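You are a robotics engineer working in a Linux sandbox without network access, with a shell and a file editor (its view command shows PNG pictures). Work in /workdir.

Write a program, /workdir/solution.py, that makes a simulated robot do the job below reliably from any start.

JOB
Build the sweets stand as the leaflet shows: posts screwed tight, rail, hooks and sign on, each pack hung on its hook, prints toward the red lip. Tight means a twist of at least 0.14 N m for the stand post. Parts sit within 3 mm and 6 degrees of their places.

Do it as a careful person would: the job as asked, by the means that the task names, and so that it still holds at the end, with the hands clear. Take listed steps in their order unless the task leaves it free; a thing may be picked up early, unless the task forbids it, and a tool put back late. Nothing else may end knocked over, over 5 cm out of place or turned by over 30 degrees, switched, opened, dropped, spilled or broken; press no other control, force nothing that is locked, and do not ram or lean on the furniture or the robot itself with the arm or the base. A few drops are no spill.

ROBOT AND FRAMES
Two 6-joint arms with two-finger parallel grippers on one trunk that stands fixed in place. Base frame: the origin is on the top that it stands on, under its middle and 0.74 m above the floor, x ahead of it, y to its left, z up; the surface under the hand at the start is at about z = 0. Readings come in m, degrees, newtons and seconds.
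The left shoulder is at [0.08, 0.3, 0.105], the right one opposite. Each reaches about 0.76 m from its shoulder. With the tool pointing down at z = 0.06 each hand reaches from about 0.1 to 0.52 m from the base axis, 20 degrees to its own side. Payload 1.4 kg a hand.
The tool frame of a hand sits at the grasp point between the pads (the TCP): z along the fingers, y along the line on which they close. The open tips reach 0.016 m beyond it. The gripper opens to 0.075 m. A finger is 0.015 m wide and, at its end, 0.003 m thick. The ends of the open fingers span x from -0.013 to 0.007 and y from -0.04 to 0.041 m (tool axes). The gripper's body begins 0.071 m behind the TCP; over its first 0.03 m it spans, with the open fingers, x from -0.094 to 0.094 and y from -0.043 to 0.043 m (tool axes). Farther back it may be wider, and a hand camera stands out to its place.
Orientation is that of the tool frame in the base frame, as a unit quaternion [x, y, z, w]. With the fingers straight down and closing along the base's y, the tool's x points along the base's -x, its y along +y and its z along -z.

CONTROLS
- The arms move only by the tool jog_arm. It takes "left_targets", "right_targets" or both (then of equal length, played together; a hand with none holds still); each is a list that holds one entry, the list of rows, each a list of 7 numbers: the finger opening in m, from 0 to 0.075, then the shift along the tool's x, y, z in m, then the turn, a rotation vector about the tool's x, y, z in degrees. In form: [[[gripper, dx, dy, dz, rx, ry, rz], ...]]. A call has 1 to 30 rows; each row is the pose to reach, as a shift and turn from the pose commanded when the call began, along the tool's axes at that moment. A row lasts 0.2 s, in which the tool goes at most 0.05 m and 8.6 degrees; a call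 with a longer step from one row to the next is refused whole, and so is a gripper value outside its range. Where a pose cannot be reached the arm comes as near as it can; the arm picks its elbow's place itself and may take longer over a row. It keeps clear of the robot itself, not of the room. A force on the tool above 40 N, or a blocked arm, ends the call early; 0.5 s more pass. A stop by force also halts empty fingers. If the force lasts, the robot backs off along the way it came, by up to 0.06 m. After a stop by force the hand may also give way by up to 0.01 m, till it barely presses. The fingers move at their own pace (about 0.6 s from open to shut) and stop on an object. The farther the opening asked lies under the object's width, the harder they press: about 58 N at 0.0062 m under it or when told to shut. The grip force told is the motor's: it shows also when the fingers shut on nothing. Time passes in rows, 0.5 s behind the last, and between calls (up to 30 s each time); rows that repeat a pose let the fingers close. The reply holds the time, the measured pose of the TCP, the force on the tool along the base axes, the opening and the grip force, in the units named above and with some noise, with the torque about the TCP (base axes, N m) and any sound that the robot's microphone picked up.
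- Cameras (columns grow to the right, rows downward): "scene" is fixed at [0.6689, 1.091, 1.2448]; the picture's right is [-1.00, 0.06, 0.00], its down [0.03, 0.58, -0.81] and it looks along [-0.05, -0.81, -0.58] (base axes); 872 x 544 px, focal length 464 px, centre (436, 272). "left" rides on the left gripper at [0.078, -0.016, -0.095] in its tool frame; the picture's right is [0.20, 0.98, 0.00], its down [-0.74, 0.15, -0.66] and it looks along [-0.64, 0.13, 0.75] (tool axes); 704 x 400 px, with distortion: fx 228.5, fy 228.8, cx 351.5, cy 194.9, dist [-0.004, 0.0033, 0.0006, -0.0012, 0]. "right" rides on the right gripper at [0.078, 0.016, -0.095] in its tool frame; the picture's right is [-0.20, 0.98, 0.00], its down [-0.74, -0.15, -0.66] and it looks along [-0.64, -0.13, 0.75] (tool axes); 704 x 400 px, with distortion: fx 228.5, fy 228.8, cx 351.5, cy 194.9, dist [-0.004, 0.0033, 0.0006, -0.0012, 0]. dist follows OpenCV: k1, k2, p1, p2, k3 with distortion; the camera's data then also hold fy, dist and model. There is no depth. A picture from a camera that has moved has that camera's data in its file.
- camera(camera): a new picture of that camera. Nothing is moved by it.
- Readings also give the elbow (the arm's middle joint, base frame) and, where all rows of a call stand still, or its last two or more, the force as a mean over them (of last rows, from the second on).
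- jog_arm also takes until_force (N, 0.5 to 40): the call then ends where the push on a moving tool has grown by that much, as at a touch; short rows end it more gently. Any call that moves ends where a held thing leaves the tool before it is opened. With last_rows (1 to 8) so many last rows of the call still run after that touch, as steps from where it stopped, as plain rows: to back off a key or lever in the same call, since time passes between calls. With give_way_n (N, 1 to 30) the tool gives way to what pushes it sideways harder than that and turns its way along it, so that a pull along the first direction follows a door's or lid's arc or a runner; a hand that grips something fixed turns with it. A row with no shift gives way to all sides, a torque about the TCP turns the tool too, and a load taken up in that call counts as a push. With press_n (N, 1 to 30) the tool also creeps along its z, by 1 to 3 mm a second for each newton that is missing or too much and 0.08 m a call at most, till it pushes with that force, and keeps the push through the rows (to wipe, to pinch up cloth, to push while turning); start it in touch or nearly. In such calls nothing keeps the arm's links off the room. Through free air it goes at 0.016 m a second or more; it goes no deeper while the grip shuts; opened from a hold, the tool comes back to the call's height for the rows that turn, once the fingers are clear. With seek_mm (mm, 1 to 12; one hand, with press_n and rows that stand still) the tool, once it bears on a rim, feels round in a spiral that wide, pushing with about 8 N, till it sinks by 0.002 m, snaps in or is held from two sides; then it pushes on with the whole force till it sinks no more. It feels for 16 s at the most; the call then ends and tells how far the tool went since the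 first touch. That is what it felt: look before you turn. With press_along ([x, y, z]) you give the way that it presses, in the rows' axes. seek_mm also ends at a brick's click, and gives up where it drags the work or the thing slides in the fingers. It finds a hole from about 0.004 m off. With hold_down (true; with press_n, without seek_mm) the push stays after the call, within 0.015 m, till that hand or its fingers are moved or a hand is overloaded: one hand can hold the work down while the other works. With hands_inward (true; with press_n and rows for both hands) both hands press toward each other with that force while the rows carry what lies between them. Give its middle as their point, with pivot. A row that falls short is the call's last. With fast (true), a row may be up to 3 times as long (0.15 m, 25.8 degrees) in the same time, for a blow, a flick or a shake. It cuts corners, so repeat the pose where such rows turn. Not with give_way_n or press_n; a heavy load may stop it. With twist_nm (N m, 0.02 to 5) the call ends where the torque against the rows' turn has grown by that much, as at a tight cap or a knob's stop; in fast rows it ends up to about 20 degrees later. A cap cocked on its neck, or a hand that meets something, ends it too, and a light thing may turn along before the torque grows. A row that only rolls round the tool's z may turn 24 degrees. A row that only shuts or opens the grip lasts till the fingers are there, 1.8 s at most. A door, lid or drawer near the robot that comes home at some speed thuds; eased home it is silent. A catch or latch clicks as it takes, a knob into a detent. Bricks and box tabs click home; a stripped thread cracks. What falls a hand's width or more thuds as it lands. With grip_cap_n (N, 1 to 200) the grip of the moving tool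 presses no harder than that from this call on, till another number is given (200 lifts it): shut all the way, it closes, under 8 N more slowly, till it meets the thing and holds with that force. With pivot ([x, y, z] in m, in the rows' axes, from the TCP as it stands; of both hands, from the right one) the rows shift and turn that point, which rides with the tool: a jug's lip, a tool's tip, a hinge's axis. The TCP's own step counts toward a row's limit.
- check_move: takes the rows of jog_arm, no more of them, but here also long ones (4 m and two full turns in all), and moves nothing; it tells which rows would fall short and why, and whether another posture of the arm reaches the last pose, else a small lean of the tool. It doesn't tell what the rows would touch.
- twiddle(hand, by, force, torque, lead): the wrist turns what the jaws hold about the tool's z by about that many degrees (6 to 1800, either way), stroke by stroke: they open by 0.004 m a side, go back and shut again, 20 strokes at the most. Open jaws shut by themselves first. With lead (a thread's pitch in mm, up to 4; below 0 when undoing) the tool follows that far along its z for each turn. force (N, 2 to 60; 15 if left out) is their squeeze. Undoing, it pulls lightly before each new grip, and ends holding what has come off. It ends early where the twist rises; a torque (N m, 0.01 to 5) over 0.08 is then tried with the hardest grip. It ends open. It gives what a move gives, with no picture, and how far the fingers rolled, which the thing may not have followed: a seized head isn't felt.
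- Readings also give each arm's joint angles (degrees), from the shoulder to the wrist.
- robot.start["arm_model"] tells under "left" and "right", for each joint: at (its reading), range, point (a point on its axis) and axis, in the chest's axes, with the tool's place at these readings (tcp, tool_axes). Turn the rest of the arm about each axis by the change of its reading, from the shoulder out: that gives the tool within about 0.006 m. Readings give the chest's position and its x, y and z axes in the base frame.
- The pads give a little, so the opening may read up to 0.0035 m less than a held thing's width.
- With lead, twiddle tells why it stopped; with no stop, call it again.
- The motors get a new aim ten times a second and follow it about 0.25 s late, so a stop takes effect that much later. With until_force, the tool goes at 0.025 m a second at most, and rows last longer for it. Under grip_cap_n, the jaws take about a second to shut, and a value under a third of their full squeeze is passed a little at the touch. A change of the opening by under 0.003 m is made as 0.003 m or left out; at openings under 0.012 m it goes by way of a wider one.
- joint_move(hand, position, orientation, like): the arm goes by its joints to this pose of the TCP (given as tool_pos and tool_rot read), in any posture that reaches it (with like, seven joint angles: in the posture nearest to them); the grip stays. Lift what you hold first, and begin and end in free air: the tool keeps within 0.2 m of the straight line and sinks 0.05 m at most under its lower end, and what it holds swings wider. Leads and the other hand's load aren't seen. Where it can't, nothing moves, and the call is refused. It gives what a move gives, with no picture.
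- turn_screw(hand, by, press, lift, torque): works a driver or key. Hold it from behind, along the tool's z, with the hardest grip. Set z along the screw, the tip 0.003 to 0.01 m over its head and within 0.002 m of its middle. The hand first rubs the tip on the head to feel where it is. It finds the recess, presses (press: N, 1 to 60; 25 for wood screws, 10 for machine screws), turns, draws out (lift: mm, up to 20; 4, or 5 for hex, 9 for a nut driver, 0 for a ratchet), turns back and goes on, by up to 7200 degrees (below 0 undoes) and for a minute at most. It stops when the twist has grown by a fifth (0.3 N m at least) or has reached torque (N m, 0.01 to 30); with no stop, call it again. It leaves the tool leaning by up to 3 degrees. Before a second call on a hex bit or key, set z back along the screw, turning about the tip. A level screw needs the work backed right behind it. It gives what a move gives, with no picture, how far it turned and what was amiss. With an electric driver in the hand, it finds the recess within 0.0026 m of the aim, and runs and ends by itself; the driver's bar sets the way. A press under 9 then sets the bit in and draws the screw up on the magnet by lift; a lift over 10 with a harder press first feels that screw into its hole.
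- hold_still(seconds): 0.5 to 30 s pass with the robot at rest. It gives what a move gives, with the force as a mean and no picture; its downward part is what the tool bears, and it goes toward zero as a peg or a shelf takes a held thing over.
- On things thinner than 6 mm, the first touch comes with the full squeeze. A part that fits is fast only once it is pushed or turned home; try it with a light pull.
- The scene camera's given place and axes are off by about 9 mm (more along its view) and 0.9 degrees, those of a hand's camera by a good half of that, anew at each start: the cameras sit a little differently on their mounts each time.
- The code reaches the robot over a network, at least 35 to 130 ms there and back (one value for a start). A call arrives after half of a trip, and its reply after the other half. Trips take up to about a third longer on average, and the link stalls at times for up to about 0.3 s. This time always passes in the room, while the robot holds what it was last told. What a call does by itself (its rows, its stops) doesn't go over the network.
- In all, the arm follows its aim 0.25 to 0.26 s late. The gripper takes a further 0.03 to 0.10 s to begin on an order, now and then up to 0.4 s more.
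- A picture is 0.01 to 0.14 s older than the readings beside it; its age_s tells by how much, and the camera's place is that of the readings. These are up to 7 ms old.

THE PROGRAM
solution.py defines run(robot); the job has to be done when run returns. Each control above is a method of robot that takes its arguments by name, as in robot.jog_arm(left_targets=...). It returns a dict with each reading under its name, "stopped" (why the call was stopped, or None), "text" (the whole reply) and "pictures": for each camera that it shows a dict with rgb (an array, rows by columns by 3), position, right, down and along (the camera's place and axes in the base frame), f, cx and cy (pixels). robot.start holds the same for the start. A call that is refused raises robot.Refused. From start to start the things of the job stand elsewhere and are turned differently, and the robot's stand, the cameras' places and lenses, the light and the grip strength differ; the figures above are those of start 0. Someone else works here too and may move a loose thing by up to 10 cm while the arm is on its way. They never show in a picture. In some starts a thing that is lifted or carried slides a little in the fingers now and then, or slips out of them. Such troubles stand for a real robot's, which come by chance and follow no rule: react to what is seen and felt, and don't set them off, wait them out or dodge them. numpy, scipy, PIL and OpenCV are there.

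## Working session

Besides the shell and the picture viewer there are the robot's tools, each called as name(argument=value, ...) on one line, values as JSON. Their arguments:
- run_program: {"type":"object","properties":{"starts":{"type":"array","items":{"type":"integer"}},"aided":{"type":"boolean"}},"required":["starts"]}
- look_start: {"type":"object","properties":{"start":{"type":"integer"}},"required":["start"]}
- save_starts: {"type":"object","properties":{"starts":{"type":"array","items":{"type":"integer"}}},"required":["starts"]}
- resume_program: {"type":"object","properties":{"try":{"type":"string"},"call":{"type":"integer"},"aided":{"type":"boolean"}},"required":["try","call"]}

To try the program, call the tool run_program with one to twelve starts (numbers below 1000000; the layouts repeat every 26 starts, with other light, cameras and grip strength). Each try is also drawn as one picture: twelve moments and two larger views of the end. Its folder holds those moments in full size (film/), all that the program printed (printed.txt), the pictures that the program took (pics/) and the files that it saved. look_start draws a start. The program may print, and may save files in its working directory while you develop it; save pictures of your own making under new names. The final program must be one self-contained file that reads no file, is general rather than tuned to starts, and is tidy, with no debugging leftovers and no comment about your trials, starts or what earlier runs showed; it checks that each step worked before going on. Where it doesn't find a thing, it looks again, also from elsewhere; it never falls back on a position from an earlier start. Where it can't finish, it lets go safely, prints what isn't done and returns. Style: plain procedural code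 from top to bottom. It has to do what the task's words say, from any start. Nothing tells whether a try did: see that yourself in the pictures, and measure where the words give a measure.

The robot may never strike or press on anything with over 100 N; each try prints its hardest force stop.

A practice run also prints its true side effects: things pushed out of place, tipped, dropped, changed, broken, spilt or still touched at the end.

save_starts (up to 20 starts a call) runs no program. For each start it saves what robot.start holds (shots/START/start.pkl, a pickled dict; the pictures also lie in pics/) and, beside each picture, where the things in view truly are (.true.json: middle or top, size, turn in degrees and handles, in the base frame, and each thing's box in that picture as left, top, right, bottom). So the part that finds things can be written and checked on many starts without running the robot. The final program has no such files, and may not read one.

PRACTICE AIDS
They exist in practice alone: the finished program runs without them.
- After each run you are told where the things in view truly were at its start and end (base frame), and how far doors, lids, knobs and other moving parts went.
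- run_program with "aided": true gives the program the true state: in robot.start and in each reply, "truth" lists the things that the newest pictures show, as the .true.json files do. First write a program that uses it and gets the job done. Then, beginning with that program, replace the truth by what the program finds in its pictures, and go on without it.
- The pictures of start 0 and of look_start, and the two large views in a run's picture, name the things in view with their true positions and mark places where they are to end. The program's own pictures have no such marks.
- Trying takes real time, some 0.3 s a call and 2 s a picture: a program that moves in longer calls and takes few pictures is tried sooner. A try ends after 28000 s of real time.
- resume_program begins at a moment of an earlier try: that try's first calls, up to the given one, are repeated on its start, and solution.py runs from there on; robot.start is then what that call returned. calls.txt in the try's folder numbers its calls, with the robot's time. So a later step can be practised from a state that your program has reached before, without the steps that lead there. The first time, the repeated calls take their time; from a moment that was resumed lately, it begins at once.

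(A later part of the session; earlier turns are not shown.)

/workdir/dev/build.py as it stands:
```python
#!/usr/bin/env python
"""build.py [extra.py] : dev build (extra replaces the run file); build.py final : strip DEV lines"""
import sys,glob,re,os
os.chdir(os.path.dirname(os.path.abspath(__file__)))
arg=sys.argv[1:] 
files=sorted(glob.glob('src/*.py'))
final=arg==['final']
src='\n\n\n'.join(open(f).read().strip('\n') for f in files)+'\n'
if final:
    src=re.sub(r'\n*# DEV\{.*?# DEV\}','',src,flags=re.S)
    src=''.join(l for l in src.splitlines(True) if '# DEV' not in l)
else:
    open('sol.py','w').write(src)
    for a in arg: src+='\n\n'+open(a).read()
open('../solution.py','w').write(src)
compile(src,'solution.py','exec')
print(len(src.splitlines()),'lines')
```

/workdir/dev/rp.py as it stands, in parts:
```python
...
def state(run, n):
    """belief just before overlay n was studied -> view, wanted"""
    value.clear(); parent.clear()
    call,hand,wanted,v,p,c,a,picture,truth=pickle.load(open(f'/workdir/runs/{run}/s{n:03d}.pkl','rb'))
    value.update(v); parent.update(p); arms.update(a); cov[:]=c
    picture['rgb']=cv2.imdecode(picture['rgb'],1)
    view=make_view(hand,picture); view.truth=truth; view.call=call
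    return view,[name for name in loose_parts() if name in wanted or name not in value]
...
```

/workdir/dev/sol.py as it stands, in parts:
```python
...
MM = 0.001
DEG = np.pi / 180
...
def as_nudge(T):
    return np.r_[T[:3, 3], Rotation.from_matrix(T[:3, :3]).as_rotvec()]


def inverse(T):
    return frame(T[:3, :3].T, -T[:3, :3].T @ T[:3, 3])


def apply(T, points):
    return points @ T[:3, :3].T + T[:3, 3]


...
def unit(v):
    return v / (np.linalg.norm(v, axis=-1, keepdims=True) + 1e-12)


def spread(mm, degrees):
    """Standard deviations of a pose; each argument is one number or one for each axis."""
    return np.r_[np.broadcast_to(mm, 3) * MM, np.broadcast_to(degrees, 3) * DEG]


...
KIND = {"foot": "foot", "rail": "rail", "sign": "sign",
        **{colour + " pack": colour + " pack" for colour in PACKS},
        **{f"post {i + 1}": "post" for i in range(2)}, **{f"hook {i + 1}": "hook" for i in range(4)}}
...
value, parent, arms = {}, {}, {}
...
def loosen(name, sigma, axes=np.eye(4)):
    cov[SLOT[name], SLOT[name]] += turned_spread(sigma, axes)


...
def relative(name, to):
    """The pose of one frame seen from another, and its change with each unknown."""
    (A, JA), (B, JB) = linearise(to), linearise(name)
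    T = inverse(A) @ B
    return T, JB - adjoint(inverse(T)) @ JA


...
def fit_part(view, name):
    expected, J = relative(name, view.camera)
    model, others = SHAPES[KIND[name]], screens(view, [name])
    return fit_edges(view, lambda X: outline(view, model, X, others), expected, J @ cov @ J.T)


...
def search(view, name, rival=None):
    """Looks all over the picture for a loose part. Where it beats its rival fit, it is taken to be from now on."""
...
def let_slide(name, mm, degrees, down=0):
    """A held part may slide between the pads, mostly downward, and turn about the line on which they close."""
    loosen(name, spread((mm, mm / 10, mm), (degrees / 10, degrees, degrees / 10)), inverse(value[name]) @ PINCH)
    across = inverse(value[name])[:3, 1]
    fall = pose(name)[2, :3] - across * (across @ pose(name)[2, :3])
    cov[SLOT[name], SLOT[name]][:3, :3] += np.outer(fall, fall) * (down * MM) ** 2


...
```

View /workdir/runs/037_start16/film.png

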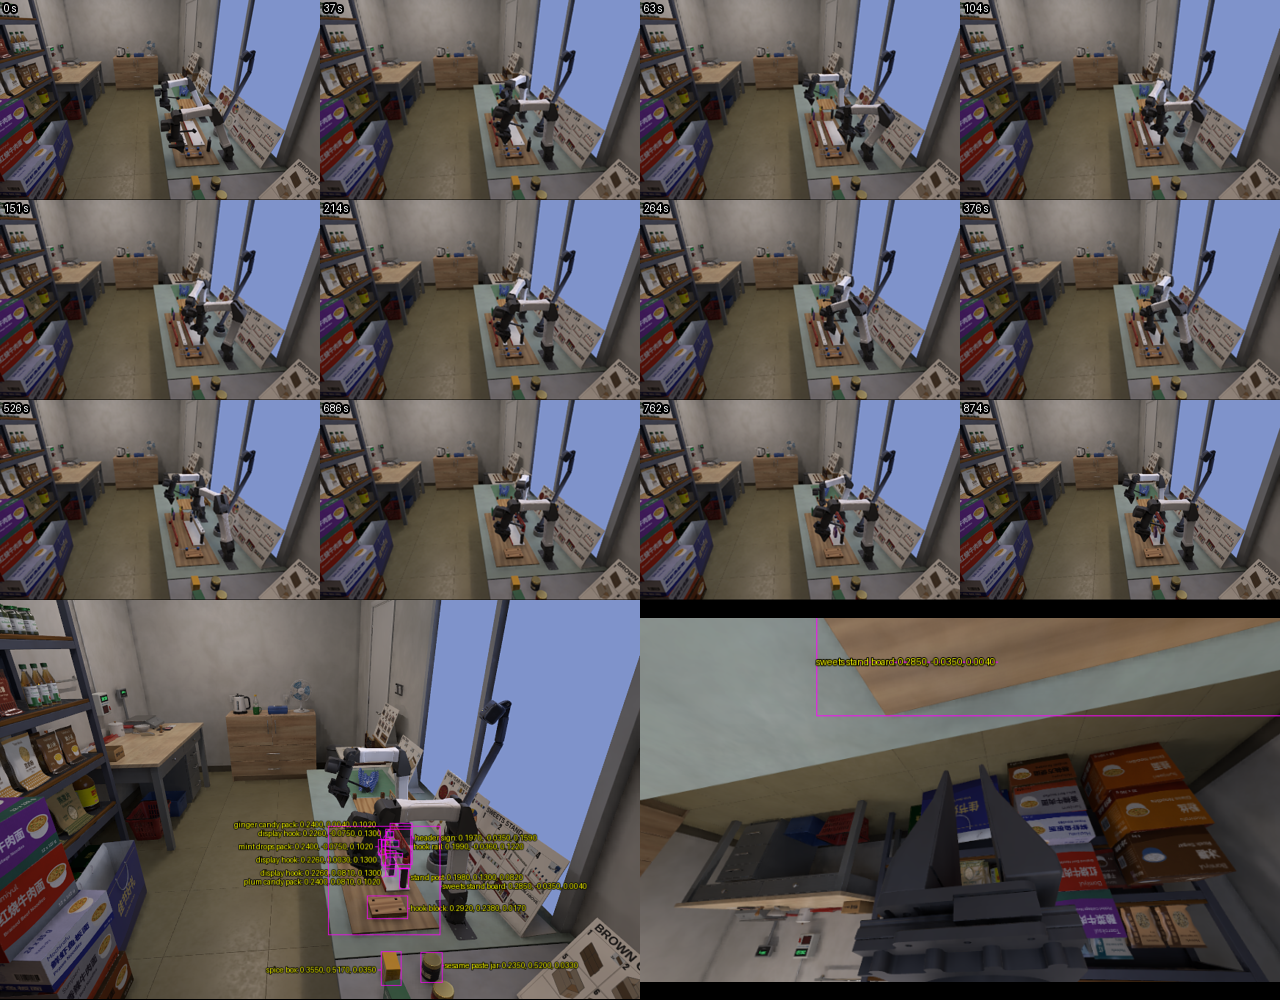

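```bash
cd /workdir/dev; ./build.py; cat > t1.py <<'E'
from rp import *
import re,collections
res=collections.defaultdict(list)
for s in range(8,16):
    run=f'036_start{s}'
    L=open(f'/workdir/runs/{run}/log.txt').read().split('\n')
    for i,l in enumerate(L):
        if '] width' in l:
            n=next((int(m.group(1)) for x in L[i+1:i+4] if (m:=re.search(r'\] o(\d+) ',x))),None)
            if n is None: continue
            v,_=state(run,n); name=arms[v.hand].holds
            if not name: continue
            X0=relative(name,v.camera)[0]; H0=value[name].copy()
            let_slide(name,3,3); loosen(name,spread(1,1)); f=fit_part(v,name)
            if f is None or f.support<0.8: continue
            c=f.line.points.mean(0)
            a,b=apply(X0,c),apply(f.measured,c); d=(b-a)@unit(a)
            Hm=value[v.camera]@f.measured
            res[KIND[name].split()[-1]].append(np.r_[d/MM,np.linalg.norm(a)/MM,(apply(Hm,c)-apply(H0,c))/MM, as_nudge(Hm@inverse(H0))[3:]/DEG])
for k,r in res.items():
    r=np.array(r); print(k,len(r),'median',np.median(r,0),'mad',1.48*np.median(abs(r-np.median(r,0)),0))
E
python t1.py
```

```text
1666 lines
post 15 median [  1.04 129.15  -0.91   0.15   0.71  -0.19   0.49  -0.46] mad [0.5  8.76 0.57 0.21 0.25 0.35 0.28 1.32]
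rail 9 median [ -0.95 150.1    0.     0.34  -1.07  -0.28   0.04   0.1 ] mad [0.81 4.77 0.47 0.23 0.38 0.34 0.08 0.19]
hook 32 median [  1.45 137.37  -0.75   0.34   1.28   0.01   0.37  -2.18] mad [1.23 8.84 1.11 0.25 0.98 0.4  0.71 0.47]
sign 8 median [-10.8  118.6   16.72   0.31  -4.92   0.13   0.29   0.52] mad [ 7.23  8.78 13.94  0.51  1.32  0.58  0.28  0.07]
pack 32 median [  1.13 127.63  -0.53   0.06   1.13  -0.1    0.22   0.54] mad [0.45 8.05 0.59 0.11 0.32 0.15 0.32 0.17]
```

run_program(starts=[16], aided=true)

```text
start 16: the program ran to its end; ended at 827 s after 544 calls; force stops 0; side effects: none; picture: runs/038_start16/film.png
truly, at the start (base frame, m): hook rail middle [0.325, -0.034, 0.016], turned 89.0 degrees; header sign middle [0.4, -0.034, 0.037], turned 91.0 degrees; display hook middle [0.362, 0.211, 0.028], turned 90.0 degrees; display hook middle [0.362, 0.266, 0.028], turned 90.0 degrees; mint drops pack middle [0.355, -0.369, 0.056], turned 87.0 degrees; display hook middle [0.277, 0.211, 0.028], turned 90.0 degrees; ginger candy pack middle [0.27, -0.369, 0.056], turned 92.0 degrees; display hook middle [0.277, 0.266, 0.028], turned 90.0 degrees; plum candy pack middle [0.355, -0.279, 0.056], turned 85.0 degrees; stand post middle [0.17, 0.211, 0.072], turned 90.0 degrees; hook block middle [0.293, 0.238, 0.017], turned 90.0 degrees; spice box middle [0.355, 0.517, 0.035], turned 87.0 degrees; sesame paste jar middle [0.235, 0.52, 0.033], turned 94.0 degrees; sweets stand board middle [0.285, -0.034, 0.004], turned 90.0 degrees; stand foot middle [0.225, -0.034, 0.019], turned 90.0 degrees; tea box middle [0.365, 0.62, 0.038], turned 96.0 degrees
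truly, at the end (base frame, m): hook rail middle [0.198, -0.034, 0.122], turned 90.0 degrees; header sign middle [0.197, -0.035, 0.159], turned 90.0 degrees; display hook middle [0.226, 0.082, 0.13], turned 90.0 degrees; haw flakes pack middle [0.237, -0.152, 0.101], turned 90.0 degrees; display hook middle [0.225, -0.073, 0.13], turned 90.0 degrees; mint drops pack middle [0.238, -0.073, 0.101], turned 90.0 degrees; display hook middle [0.226, 0.005, 0.13], turned 90.0 degrees; ginger candy pack middle [0.239, 0.005, 0.102], turned 90.0 degrees; display hook middle [0.225, -0.152, 0.13], turned 90.0 degrees; plum candy pack middle [0.239, 0.082, 0.102], turned 90.0 degrees; stand post middle [0.197, -0.2, 0.082], turned 100.0 degrees; stand post middle [0.198, 0.13, 0.082], turned 93.0 degrees; hook block middle [0.292, 0.238, 0.017], turned 90.0 degrees; spice box middle [0.355, 0.517, 0.035], turned 87.0 degrees; sesame paste jar middle [0.235, 0.52, 0.033], turned 94.0 degrees; sweets stand board middle [0.285, -0.035, 0.004], turned 90.0 degrees
```

```bash
cd /workdir; wc -l dev/src/*.py; ls runs | tail -5
```

```text
   17 dev/src/00_head.py
   65 dev/src/10_geometry.py
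  144 dev/src/20_parts.py
  108 dev/src/30_belief.py
  144 dev/src/40_arms.py
  408 dev/src/50_vision.py
  160 dev/src/60_moves.py
  250 dev/src/70_handling.py
  274 dev/src/80_job.py
   78 dev/src/90_dev.py
 1648 total
036_start15
036_start8
036_start9
037_start16
038_start16
```

```bash
cd /workdir/dev; cat src/00_head.py src/10_geometry.py src/20_parts.py src/30_belief.py
```

```text
"""Builds the sweets stand: posts, rail, hooks, sign, packs."""
from types import SimpleNamespace

import cv2
import numpy as np
from scipy.linalg import eigvalsh
from scipy.spatial import ConvexHull
from scipy.spatial.transform import Rotation
import pickle  # DEV

MM = 0.001
DEG = np.pi / 180
HANDS = ("left", "right")


class Trouble(Exception):
    """A step did not work out."""
# ---------------------------------------------------------------- rigid motions

def frame(R=np.eye(3), t=(0, 0, 0)):
    T = np.eye(4)
    T[:3, :3], T[:3, 3] = R, t
    return T


def rotation(vector):
    return cv2.Rodrigues(np.asarray(vector, float))[0]


def shift(x=0, y=0, z=0):
    return frame(t=(x, y, z))


def turn(x=0, y=0, z=0):
    """A turn by these angles in degrees, about x first and about z last."""
    return frame(Rotation.from_euler("xyz", (x, y, z), degrees=True).as_matrix())


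def nudge(v):
    """The motion of a shift v[:3] and a rotation vector v[3:]."""
    return frame(rotation(v[3:]), v[:3])


def as_nudge(T):
    return np.r_[T[:3, 3], Rotation.from_matrix(T[:3, :3]).as_rotvec()]


def inverse(T):
    return frame(T[:3, :3].T, -T[:3, :3].T @ T[:3, 3])


def apply(T, points):
    return points @ T[:3, :3].T + T[:3, 3]


def adjoint(T):
    """Turns a small motion in the frame T into the same motion in T's parent frame."""
    R, (x, y, z) = T[:3, :3], T[:3, 3]
    A = np.zeros((6, 6))
    A[:3, :3] = A[3:, 3:] = R
    A[:3, 3:] = np.array([[0, -z, y], [z, 0, -x], [-y, x, 0]]) @ R
    return A


def between(A, B, share):
    v = as_nudge(inverse(A) @ B)
    return A @ nudge(v * share)


def apart(A, B):
    """Distance (m) and angle (rad) between two poses."""
    v = as_nudge(inverse(A) @ B)
    return np.linalg.norm(v[:3]), np.linalg.norm(v[3:])


def unit(v):
    return v / (np.linalg.norm(v, axis=-1, keepdims=True) + 1e-12)


def spread(mm, degrees):
    """Standard deviations of a pose; each argument is one number or one for each axis."""
    return np.r_[np.broadcast_to(mm, 3) * MM, np.broadcast_to(degrees, 3) * DEG]
# ---------------------------------------------------------------- shapes
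# Parts are made of convex solids, given in mm. A part's x points to its front, its z up.

def solid(colour, corners):
    """A convex solid: its planes, points on its skin, and points on its edges with the normals that meet there."""
    corners = np.array(corners, float) * MM
    hull = ConvexHull(corners)
    edges = []
    for face, others in enumerate(hull.neighbors):
        for k, other in enumerate(others):
            one, two = hull.equations[[face, other], :3]
            if face < other and one @ two < 0.9999:
                edges += edge_points(*corners[np.delete(hull.simplices[face], k)], one, two)
    skin = np.concatenate([face_points(*corners[face]) for face in hull.simplices])
    skin = skin[np.unique(skin // (4 * MM), axis=0, return_index=True)[1]]
    return SimpleNamespace(colour=colour, corners=corners, edges=np.array(edges), facing=np.zeros(3),
                           planes=np.unique(hull.equations.round(7), axis=0), skin=np.r_[corners, skin])


def face_points(a, b, c):
    u, v = np.meshgrid(*(np.linspace(0, 1, int(np.linalg.norm(end - a) / (3 * MM)) + 2) for end in (b, c)))
    within = u + v <= 1
    return a + np.outer(u[within], b - a) + np.outer(v[within], c - a)


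def edge_points(a, b, one, two):
    count = int(np.linalg.norm(b - a) / (3 * MM)) + 1
    return [(a + (b - a) * (i + 0.5) / count, b - a, one, two) for i in range(count)]


def box(colour, xs, ys, zs):
    return solid(colour, [(x, y, z) for x in xs for y in ys for z in zs])


def circle(centre, radius, normal=(0, 0, 1), sides=20):
    normal = unit(np.array(normal, float))
    u = np.cross((0, 1, 0), normal)
    angles = (np.arange(sides) + 0.5) * 2 * np.pi / sides
    radius = radius * 2 / (1 + np.cos(np.pi / sides)) if sides > 4 else radius * np.sqrt(2)
    return centre + radius * (np.outer(np.cos(angles), u) + np.outer(np.sin(angles), np.cross(normal, u)))


def cylinder(colour, a, b, radius, end_radius=None):
    axis = np.subtract(b, a)
    return solid(colour, np.r_[circle(a, radius, axis), circle(b, end_radius or radius, axis)])


def rim(colour, corners, normal):
    """The border of a face of that colour, which lies to the right on the way from corner to corner."""
    corners, normal = np.array(corners, float) * MM, np.array(normal, float)
    edges = [point for a, b in zip(corners, np.roll(corners, -1, 0))
             for point in edge_points(a, b, normal, unit(np.cross(normal, b - a)))]
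    return SimpleNamespace(colour=colour, edges=np.array(edges))


def hole(colour, centre, radius, normal=(0, 0, 1), sides=20):
    return rim(colour, circle(centre, radius, normal, sides), normal)


def top_face(xs, ys, z):
    return rim("white", [(xs[0], ys[0], z), (xs[0], ys[1], z), (xs[1], ys[1], z), (xs[1], ys[0], z)], (0, 0, 1))


def shape(solids, rims=()):
    """White solids show no clear edges where they lie in the shade, so only their rims count."""
    drawn = [one for one in solids if one.colour != "white"]
    pieces = drawn + list(rims)
    counts = [len(piece.edges) for piece in pieces]
    return SimpleNamespace(solids=solids, colour=solids[0].colour,
                           edges=np.concatenate([piece.edges for piece in pieces]),
                           corners=np.concatenate([one.corners for one in solids]),
                           edge_colour=np.repeat([piece.colour for piece in pieces], counts),
                           is_rim=np.repeat(np.arange(len(pieces)) >= len(drawn), counts))


def pack_shape(colour):
    label = box("white", (-10.1, -9), (-21, 21), (3.7, 62))
    label.facing = np.array([-1, 0, 0])
    return shape([box(colour, (-10, 10), (-25, 25), (0, 66)), box(colour, (-1, 1), (-25, 25), (66, 95)), label],
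                 [rim("white", [(-10.1, -21, 3.7), (-10.1, 21, 3.7), (-10.1, 21, 62), (-10.1, -21, 62)], (-1, 0, 0))]
                 + [hole(colour, (side, 0, 83), 4.5, (side, 0, 0)) for side in (-1, 1)])


BOARD_TOP = 8 * MM
STUD_X, STUD_Y, PLATE, STUD_TOP = -27, 165, 10, 22
POST_BODY, POST_TOP, RAIL_HEIGHT, PEG = 96, 128, 16, 15
HOOK_Y = (117, 39, -39, -117)
PACKS = ("purple", "yellow", "green", "red")
ROD = np.array([(9, 0, 7.5), (61.3, 0, 16.1)])
SHAPES = {
    "foot": shape([box("white", (-49.7, 44.6), (-184.6, 184.6), (0, 9.2)),
                   box("red", (44.6, 48.8), (-184.6, 184.6), (0, 21.6))]
                  + [cylinder("metal", (STUD_X, y, 9.2), (STUD_X, y, 20.7), 3.9) for y in (-STUD_Y, STUD_Y)],
                  [top_face((-49.7, 44.6), (-184.6, 184.6), 9.2)]),
    "rail": shape([box("white", (-15, 15), (-180, 180), (0, 15.6))],
                  [top_face((-15, 15), (-180, 180), 15.6)]
                  + [hole("white", (0, y, 15.6), 5.7) for y in (-STUD_Y, STUD_Y)]
                  + [hole("white", (0, y, 15.6), 4.5, sides=4) for y in HOOK_Y]),
    "sign": shape([box("red", (-13.3, -10.1), (-178, 178), (0, 58))]
                  + [cylinder("red", (0, y, 0), (0, y, 22), 12.3) for y in (-STUD_Y, STUD_Y)],
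                  [hole("red", (0, y, 22), 5.4) for y in (-STUD_Y, STUD_Y)]),
    "post": shape([cylinder("black", (0, 0, 0), (0, 0, POST_BODY), 13),
                   cylinder("metal", (0, 0, POST_BODY), (0, 0, 124), 5),
                   cylinder("metal", (0, 0, 124), (0, 0, POST_TOP), 5, 3)]),
    "hook": shape([box("blue", (-8.8, 8.8), (-8.8, 8.8), (0, 17.3)), cylinder("metal", *ROD, 1.5),
                   box("blue", (-3.9, 3.9), (-3.9, 3.9), (-PEG, 0))]),
    **{colour + " pack": pack_shape(colour) for colour in PACKS}}
KIND = {"foot": "foot", "rail": "rail", "sign": "sign",
        **{colour + " pack": colour + " pack" for colour in PACKS},
        **{f"post {i + 1}": "post" for i in range(2)}, **{f"hook {i + 1}": "hook" for i in range(4)}}

# How each kind of part may rest: its pose over a spot of the board, and by how much that may vary.
STANDING = shift(z=BOARD_TOP), spread((30, 30, 0.1), (0.05, 0.05, 10))
RESTS = {kind: [STANDING] for kind in SHAPES}
RESTS["hook"] = [(shift(z=BOARD_TOP + 18 * MM), spread((30, 30, 0.4), (1, 1, 10)))]

HOOK_SEAT = box("wood", (-25, 70), (-30, 30), (-18, 0))

# The hand in its tool frame. A finger's y counts outward from its pad.
TIP, PINCH = shift(1.25 * MM, 0, 16 * MM), shift(z=8 * MM)
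FINGER = [solid("black", [(8.5, 0, 17), (-6, 0, 17), (7, 3.5, 15), (-6, 3, 16), (8.5, 0, -12), (7.5, 7.6, -12),
                          (-22, 0, -3), (-28, 0, -12), (-26, 7.6, -12)]),
          solid("black", [(8.5, 0, -12), (7.5, 7.6, -12), (-28, 0, -12), (-26, 7.6, -12), (-44, 0, -35),
                          (8.5, 23, -48), (-44, 23, -48), (8.5, 0, -64), (8.5, 26, -64), (-50, 0, -64), (-50, 26, -64)]),
          solid("black", [(-44, 0, -35), (-44, 23, -45), (-96, 0, -52), (-96, 26, -52)]
                + [(x, y, -64) for x in (-96, -44) for y in (0, 26)])]
FINGER_EDGES = np.array([[(6.2, 3, 13.4), (6.7, 7.1, -11.5)], [(6.7, 7.1, -11.5), (7.2, 21.9, -48)],
                         [(7.9, 0, 16.1), (-5.2, 0, 16.4)], [(-5.2, 0, 16.4), (-21.4, 0, -3)],
                         [(-21.4, 0, -3), (-43.3, 0, -35)]]) * MM
PALM = [box("black", (-96, 5), (-52, 52), (-85, -60)), box("black", (-80, -5), (-35, 35), (-190, -85))]
CAMERA_BODY = box("black", (-5, 94), (-43, 43), (-135, -78))


def inside(one, points):
    """How far the points lie inside a solid; below zero outside."""
    return -(points @ one.planes[:, :3].T + one.planes[:, 3]).max(1)


def crossed(one, eye, points):
    """Whether the lines of sight from the eye to the points pass through a solid."""
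    start = one.planes[:, :3] @ eye + one.planes[:, 3] + 0.25 * MM
    slope = (points - eye) @ one.planes[:, :3].T
    share = -start / np.where(slope == 0, 1e-12, slope)
    return np.where(slope < 0, share, 0).max(1) < np.where(slope >= 0, share, 1).min(1).clip(max=1)
# ---------------------------------------------------------------- belief
# One Kalman filter holds the pose of every part and all that is off in the arms and cameras.
# Each unknown has six numbers. A pose is kept relative to its parent: the room, a hand or a part.

ARM_UNKNOWNS = [hand + what for hand in HANDS for what in (" base", " zero", " slack", "", " camera")]
SLOT = {name: slice(6 * i, 6 * i + 6) for i, name in enumerate(ARM_UNKNOWNS + list(KIND))}
SLACK = np.full(6, 0.07 * DEG)
DRIFT = spread(0.5, 0.1)
cov = np.zeros((6 * len(SLOT),) * 2)
value, parent, arms = {}, {}, {}


def assume(name, guess, sigma, on=None):
    """Starts an unknown afresh."""
    value[name], parent[name] = guess, on
    cov[SLOT[name], :] = cov[:, SLOT[name]] = 0
    loosen(name, sigma)


def turned_spread(sigma, axes):
    """The covariance of a spread that is given along other axes."""
    A = adjoint(axes)
    return A @ np.diag(np.square(sigma)) @ A.T


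def loosen(name, sigma, axes=np.eye(4)):
    cov[SLOT[name], SLOT[name]] += turned_spread(sigma, axes)


def fade(name, keep, sigma):
    """Lets an error that changes as the arm moves fall back to its usual spread."""
    keep = np.broadcast_to(keep, 6)
    old = value[name]
    value[name] = old * keep if old.ndim == 1 else nudge(as_nudge(old) * keep)
    cov[SLOT[name], :] *= keep[:, None]
    cov[:, SLOT[name]] *= keep
    loosen(name, sigma * np.sqrt(1 - keep ** 2))


def correct(step):
    for name, old in value.items():
        value[name] = old + step[SLOT[name]] if old.ndim == 1 else old @ nudge(step[SLOT[name]])


def chain(hand, q):
    """The tool's pose at these joint angles, and what each joint does to it in the tool's axes."""
    arm = arms[hand]
    T, screws = arm.chest, np.zeros((6, 6))
    for j, (axis, point) in enumerate(zip(arm.axes, arm.points)):
        screws[:, j] = adjoint(T) @ arm.screws[j]
        R = rotation(axis * (q[j] - arm.at[j]))
        T = T @ frame(R, point - R @ point)
    T = T @ arm.tool
    return T, adjoint(inverse(T)) @ screws


def true_chain(hand, q):
    """Like chain, but where the hand truly is when its joints read q."""
    T, screws = chain(hand, q + value[hand + " zero"] + value[hand + " slack"])
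    return value[hand + " base"] @ T @ value[hand], screws


def linearise(name):
    """The pose in the room, and how it changes (in its own axes) with each unknown."""
    J = np.zeros((6, len(cov)))
    if name is None:
        return np.eye(4), J
    if name in HANDS:
        T, screws = true_chain(name, arms[name].q)
        J[:, SLOT[name + " base"]] = adjoint(inverse(T) @ value[name + " base"])
        J[:, SLOT[name + " zero"]] = J[:, SLOT[name + " slack"]] = screws
    else:
        T, J = linearise(parent[name])
        T, J = T @ value[name], adjoint(inverse(value[name])) @ J
    J[:, SLOT[name]] += np.eye(6)
    return T, J


def pose(name):
    return linearise(name)[0]


def relative(name, to):
    """The pose of one frame seen from another, and its change with each unknown."""
    (A, JA), (B, JB) = linearise(to), linearise(name)
    T = inverse(A) @ B
    return T, JB - adjoint(inverse(T)) @ JA


def hand_over(name, to):
    """From now on the part rides with another parent."""
    value[name], J = relative(name, to)
    parent[name] = to
    cov[SLOT[name], :] = J @ cov
    cov[:, SLOT[name]] = cov @ J.T


def insist(name, to, target, noise):
    """Takes in the knowledge that one frame lies at target, seen from another."""
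    total = np.zeros(len(cov))
    for _ in range(3):
        T, J = relative(name, to)
        gain = cov @ J.T @ np.linalg.inv(J @ cov @ J.T + noise)
        step = gain @ (as_nudge(inverse(T) @ target) + J @ total) - total
        correct(step)
        total += step
    cov[:] = cov - gain @ J @ cov
    cov[:] = (cov + cov.T) / 2
```

```bash
cd /workdir/dev; cat src/40_arms.py src/60_moves.py
```

```text
# ---------------------------------------------------------------- arms

JOINTS, ELBOW = [0, 1, 3, 4, 5, 6], 2
FRICTION = np.array([0.2, 0.62, 0.35, 0.2, 0.2, 0.25]) * DEG
OPEN = 0.075


def read_pose(reply, hand):
    return frame(Rotation.from_quat(reply[hand + "_tool_rot"]).as_matrix(), reply[hand + "_tool_pos"])


def set_up_arms(start):
    for hand in HANDS:
        model = start["arm_model"][hand]
        axes, points = unit(np.array(model["axis"])[JOINTS]), np.array(model["point"])[JOINTS]
        limits = np.array(model["range"])[JOINTS] * DEG
        arms[hand] = SimpleNamespace(
            chest=frame(np.array(start["chest axes"]).T, start["chest position"]),
            tool=frame(Rotation.from_matrix(np.array(model["tool_axes"]).T).as_matrix(), model["tcp"]),
            axes=axes, points=points, screws=np.c_[np.cross(points, axes), axes],
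            at=np.array(model["at"])[JOINTS] * DEG, low=limits[:, 0], high=limits[:, 1],
            q=np.array(model["at"])[JOINTS] * DEG, aim=read_pose(start, hand), aim_known=False,
            bias=np.zeros(6), grip=OPEN, holds=None, white=np.full(3, 195.0))
        picture = start["pictures"][hand]
        view = Rotation.from_matrix(np.c_[picture["right"], picture["down"], picture["along"]]).as_matrix()
        mount = inverse(read_pose(start, hand)) @ frame(view, picture["position"])
        assume(hand + " base", np.eye(4), spread(6, 0.7))
        assume(hand + " zero", np.zeros(6), np.full(6, 2.5 * DEG))
        assume(hand + " slack", np.zeros(6), SLACK)
        assume(hand, np.eye(4), DRIFT)
        assume(hand + " camera", mount, spread((3, 3, 6), 0.4), on=hand)
    take_readings(start)


def usable_range(hand):
    """The joints stop at true angles a little beyond their range, and a nearly straight elbow is hard to steer."""
    arm, zero = arms[hand], value[hand + " zero"]
    low, high = arm.low + np.maximum(-zero - 2 * DEG, 0), arm.high - np.maximum(zero - 2 * DEG, 0)
    low[ELBOW] = 27 * DEG
    return low, high


def as_read(hand, T, q):
    """The joint readings near q that go with a pose as it is read."""
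    return solve(hand, T, q, chain, margin=-np.inf)[0]


def solve(hand, goal, q, model=true_chain, margin=1.2 * DEG, care=0.15):
    """Joint readings near q that bring the tool to the goal, and by how much they miss it (a radian counts as care)."""
    weight, (low, high) = np.repeat([1, care], 3), usable_range(hand)
    low, high = low + margin, high - margin
    for _ in range(40):
        T, screws = model(hand, q)
        error, J = as_nudge(inverse(T) @ goal) * weight, screws * weight[:, None]
        pull = J.T @ error
        J[:, ((q <= low) & (pull < 0)) | ((q >= high) & (pull > 0))] = 0
        step = np.linalg.solve(J.T @ J + 1e-5 * np.eye(6), J.T @ error)
        q = np.clip(q + step * min(1, 0.4 / (np.abs(step).max() + 1e-12)), low, high)
        if np.abs(step).max() < 1e-4:
            break
    return q, np.linalg.norm(error)


def take_readings(reply):
    for hand, arm in arms.items():
        q = as_read(hand, read_pose(reply, hand), np.array(reply[hand + "_joint angles"])[JOINTS] * DEG)
        moved = np.maximum(np.abs(q - arm.q) - 0.1 * DEG, 0)
        fade(hand + " slack", np.exp(-moved / DEG), SLACK)
        fade(hand, np.exp(-np.linalg.norm(moved) / (60 * DEG)), DRIFT)
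        arm.q, arm.width = q, reply[hand + "_width"]
        arm.force = np.array(reply[hand + "_force"])
    return reply


def lose_aim(hand):
    """After a call that moves by itself, the command lies somewhere within the joints' friction."""
    arm = arms[hand]
    lead = as_read(hand, arm.aim, arm.q) - arm.q - arm.bias
    arm.aim = chain(hand, arm.q + arm.bias + 0.5 * np.clip(lead, -FRICTION, FRICTION))[0]
    arm.aim_known = False


def regain_aim(robot, hand):
    """In free air, a move by joints to where the hand is makes its command known again."""
    arm = arms[hand]
    if arm.aim_known:
        return
    here = chain(hand, arm.q)[0]
    like = np.insert(arm.q / DEG, 2, 0).tolist()
    try:
        take_readings(robot.joint_move(hand=hand, position=here[:3, 3].tolist(), like=like,
                                       orientation=Rotation.from_matrix(here[:3, :3]).as_quat().tolist()))
        arm.aim, arm.aim_known, arm.bias = here, True, np.zeros(6)
    except robot.Refused:
        pass


def send(robot, hand, aims, **options):
    """Commands the tool through these poses, one a row."""
    arm = arms[hand]
    for first in range(0, len(aims), 30):
        batch = aims[first:first + 30]
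        steps = [as_nudge(inverse(arm.aim) @ aim) for aim in batch]
        rows = [[float(arm.grip), *step[:3].tolist(), *(step[3:] / DEG).tolist()] for step in steps]
        reply = take_readings(robot.jog_arm(**{hand + "_targets": [rows]}, **options))
        arm.aim = batch[-1]
        if "commanded pose is now the measured one" in reply["text"]:
            arm.aim, arm.aim_known = chain(hand, arm.q)[0], False
        elif reply["stopped"] or "press_n" in options:
            lose_aim(hand)
        if reply["stopped"]:
            break
    return reply


def telling_part(hand, step):
    """A step of the joints without the part of it that hardly moves the tool."""
    J = chain(hand, arms[hand].q)[1] * np.repeat([1, 0.1], 3)[:, None]
    return np.linalg.solve(J.T @ J + 0.04 ** 2 * np.eye(6), J.T @ J @ step)


def drive(robot, hand, path, pace=0.03, free=True, first=(), **options):
    """Moves through joint readings. Each joint's command leads by what its friction holds back."""
    arm = arms[hand]
    aims, last, start, held, way = [arm.aim, *first], arm.q, arm.q, arm.q, np.zeros(6)
    for goal in path:
        distance, angle = apart(chain(hand, last)[0], chain(hand, goal)[0])
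        count = int(max(distance / pace, angle / (7 * DEG), np.abs(goal - last).max() / (7 * DEG))) + 1
        for q in np.linspace(last, goal, count + 1)[1:]:
            moving = np.abs(q - held) > 0.04 * DEG
            way, held = np.where(moving, np.sign(q - held), way), np.where(moving, q, held)
            command = np.clip(q + arm.bias + way * FRICTION, arm.low, arm.high)
            aim, before = chain(hand, command)[0], aims[-1]
            distance, angle = apart(before, aim)
            parts = int(max(distance / 0.048, angle / (8.4 * DEG))) + 1
            aims += [between(before, aim, (i + 1) / parts) for i in range(parts)]
        last = goal
    reply = send(robot, hand, aims[1:] + aims[-1:], **options)
    DEV.moves.append((DEV.calls, hand, start, last, command, way, arm.bias, arm.q, free, arm.holds, len(aims), reply["stopped"]))  # DEV
    if free and not reply["stopped"]:
        short = (command - arm.q - arm.bias - way * FRICTION) * np.abs(way)
        short = telling_part(hand, np.where((np.abs(arm.q - start) > 0.04 * DEG) | (short * way > 0), short, 0))
        arm.bias = np.clip(arm.bias + np.interp(np.abs(short), (0.4 * DEG, 1.5 * DEG), (0.3, 0.8)) * short, -3 * DEG, 3 * DEG)
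    return reply
# ---------------------------------------------------------------- moving and looking

ROOMY = 0.03
LOOKOUTS = np.array([(54, 3, 83, 84, 98, 38), (42, 8, 80, 84, 81, -47), (43, 2, 88, 86, 90, -92),
                     (24, -7, 99, 86, 70, -66), (5, -5, 95, 80, 90, -85), (16, -11, 98, 86, 91, 16)]) * DEG
PARKED = np.array([1, 5, 84, 73, 90, 1]) * DEG


def attitude(heading, pitch):
    """The tool pointing down with its camera looking along the heading, then raised toward it by the pitch."""
    return turn(y=180 - pitch, z=heading)


def other_hand(hand):
    return HANDS[1 - HANDS.index(hand)]


def reach(hand, goal):
    """Joint readings for a pose of the tool, or None where it is out of reach."""
    arm = arms[hand]
    for seed in (arm.q, LOOKOUTS[1], LOOKOUTS[0]):
        q, miss = solve(hand, goal, seed)
        if miss < 0.3 * MM:
            return q
    return None


def obstacles(hand, ignore=()):
    """Points on all that a hand must keep clear of."""
    other = other_hand(hand)
    solids = hand_solids(true_chain(other, PARKED)[0] if other in ignore else pose(other), arms[other].width)
    for name in KIND:
        if name in value and parent[name] != hand and name not in ignore:
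            solids += [(one, pose(name)) for one in SHAPES[KIND[name]].solids + seat_of(name)]
    return np.concatenate([apply(X, one.skin) for one, X in solids])


def clearance(solids, cloud, board=True):
    """The least gap between the solids and the obstacles or the board, as far as ROOMY."""
    least = ROOMY
    for one, X in solids:
        corners = apply(X, one.corners)
        low, high = corners.min(0), corners.max(0)
        near = cloud[((cloud > low - least) & (cloud < high + least)).all(1)]
        least = min(least, low[2] - BOARD_TOP if board else least, -inside(one, apply(inverse(X), near)).max(initial=-ROOMY))
    return least


def with_load(hand, T, width):
    """The solids of a hand at the pose T and of what it holds."""
    name = arms[hand].holds
    load = [(one, T @ value[name]) for one in SHAPES[KIND[name]].solids] if name else []
    return hand_solids(T, width) + load


def raised(hand, q, height):
    """Joint readings near q with the tool at that height or above. The tool leans where it must."""
    T = true_chain(hand, q)[0]
    return solve(hand, shift(z=max(0, height - T[2, 3])) @ T, q, care=0.02)[0]


def room_at(hand, q, cloud):
    arm = arms[hand]
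    return clearance(with_load(hand, true_chain(hand, q)[0], max(arm.width, arm.grip)), cloud)


def plan(hand, goal):
    """A way to these joint readings: straight if that is free, else over the top."""
    arm, cloud = arms[hand], obstacles(hand)
    enough = min(20 * MM, room_at(hand, arm.q, cloud) - 2 * MM, room_at(hand, goal, cloud) - 2 * MM)
    lowest = min(true_chain(hand, q)[0][2, 3] for q in (arm.q, goal))
    best = -np.inf, None
    for height in lowest + np.arange(0, 0.3, 0.025):
        way = [arm.q, raised(hand, arm.q, height), raised(hand, goal, height), goal]
        legs = [np.linspace(a, b, int(np.abs(b - a).max() / (2.5 * DEG)) + 2) for a, b in zip(way, way[1:])]
        ends = min(room_at(hand, q, cloud) for q in np.r_[legs[0], legs[2]])
        middle = min(room_at(hand, q, cloud) for q in legs[1])
        if ends >= enough and middle >= (20 * MM if len(legs[1]) > 4 else enough):
            return way[1:]
        best = max(best, (min(ends, middle), way[1:]), key=lambda found: found[0])
    dlog("tight way", best[0], enough)  # DEV
    if best[0] < min(enough, 5 * MM):
        raise Trouble(f"there is no free way for the {hand} hand")
    return best[1]


def travel(robot, hand, goal):
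    """Goes through free air to joint readings, and makes sure of each corner of the way before it goes on."""
    regain_aim(robot, hand)
    for corner in plan(hand, goal):
        for tries in range(5):
            distance, angle = apart(true_chain(hand, corner)[0], pose(hand))
            if distance + 0.1 * angle < (3 + 2 * tries) * MM:
                break
            if tries == 4 or drive(robot, hand, [corner])["stopped"]:
                raise Trouble(f"the {hand} hand was held up on its way")


def glide(robot, hand, goal, pace=0.012, **options):
    """Moves the tool along a straight line."""
    start, q, way = pose(hand), arms[hand].q, []
    count = int(apart(start, goal)[0] / 0.015) + 1
    for i in range(count):
        q = solve(hand, between(start, goal, (i + 1) / count), q)[0]
        way.append(q)
    return drive(robot, hand, way, pace, **options)


def set_grip(robot, hand, opening, **options):
    arms[hand].grip = opening
    return send(robot, hand, [arms[hand].aim] * 2, **options)


def loose_parts():
    return [name for name in KIND if parent.get(name) is None or name not in value]


def look(robot, hand, wanted=()):
    """Takes a picture with that hand's camera and takes in what it shows."""
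    picture = robot.camera(camera=hand)["pictures"][hand]
    dev_state(hand, wanted, picture)  # DEV
    view = make_view(hand, picture)
    if arms[hand].width > OPEN - 1.5 * MM:
        calibrate_mount(view)
    study(view, [name for name in loose_parts() if name in wanted or name not in value])
    dev_view(view)  # DEV
    return view


def park(robot, hand):
    if np.abs(arms[hand].q - PARKED).max() > 5 * DEG:
        travel(robot, hand, PARKED)


def views_around(robot, wanted):
    """Pictures from one lookout after another, taken by the hands that are free."""
    for hand in sorted(HANDS, key=lambda hand: np.abs(arms[hand].q - PARKED).max() < 5 * DEG):
        if arms[hand].holds:
            continue
        for q in LOOKOUTS[[1, 2, 0, 3, 4, 5]]:
            cloud = obstacles(hand)
            q = next((high for high in (raised(hand, q, height) for height in (0, 0.2, 0.24))
                      if room_at(hand, high, cloud) > 25 * MM), None)
            if q is not None:
                travel(robot, hand, q)
                yield look(robot, hand, wanted)
        park(robot, hand)


def survey(robot):
    """Both hands look over the bench from several sides. That finds the parts and shows what is off in the arms."""
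    for hand in HANDS:
        calibrate_mount(make_view(hand, robot.start["pictures"][hand]))
        drive(robot, hand, [PARKED])
        regain_aim(robot, hand)
    for hand in HANDS:
        for q in LOOKOUTS:
            drive(robot, hand, [np.minimum(q, usable_range(hand)[1] - 2 * DEG)])
            look(robot, hand, KIND)
        drive(robot, hand, [PARKED])
```

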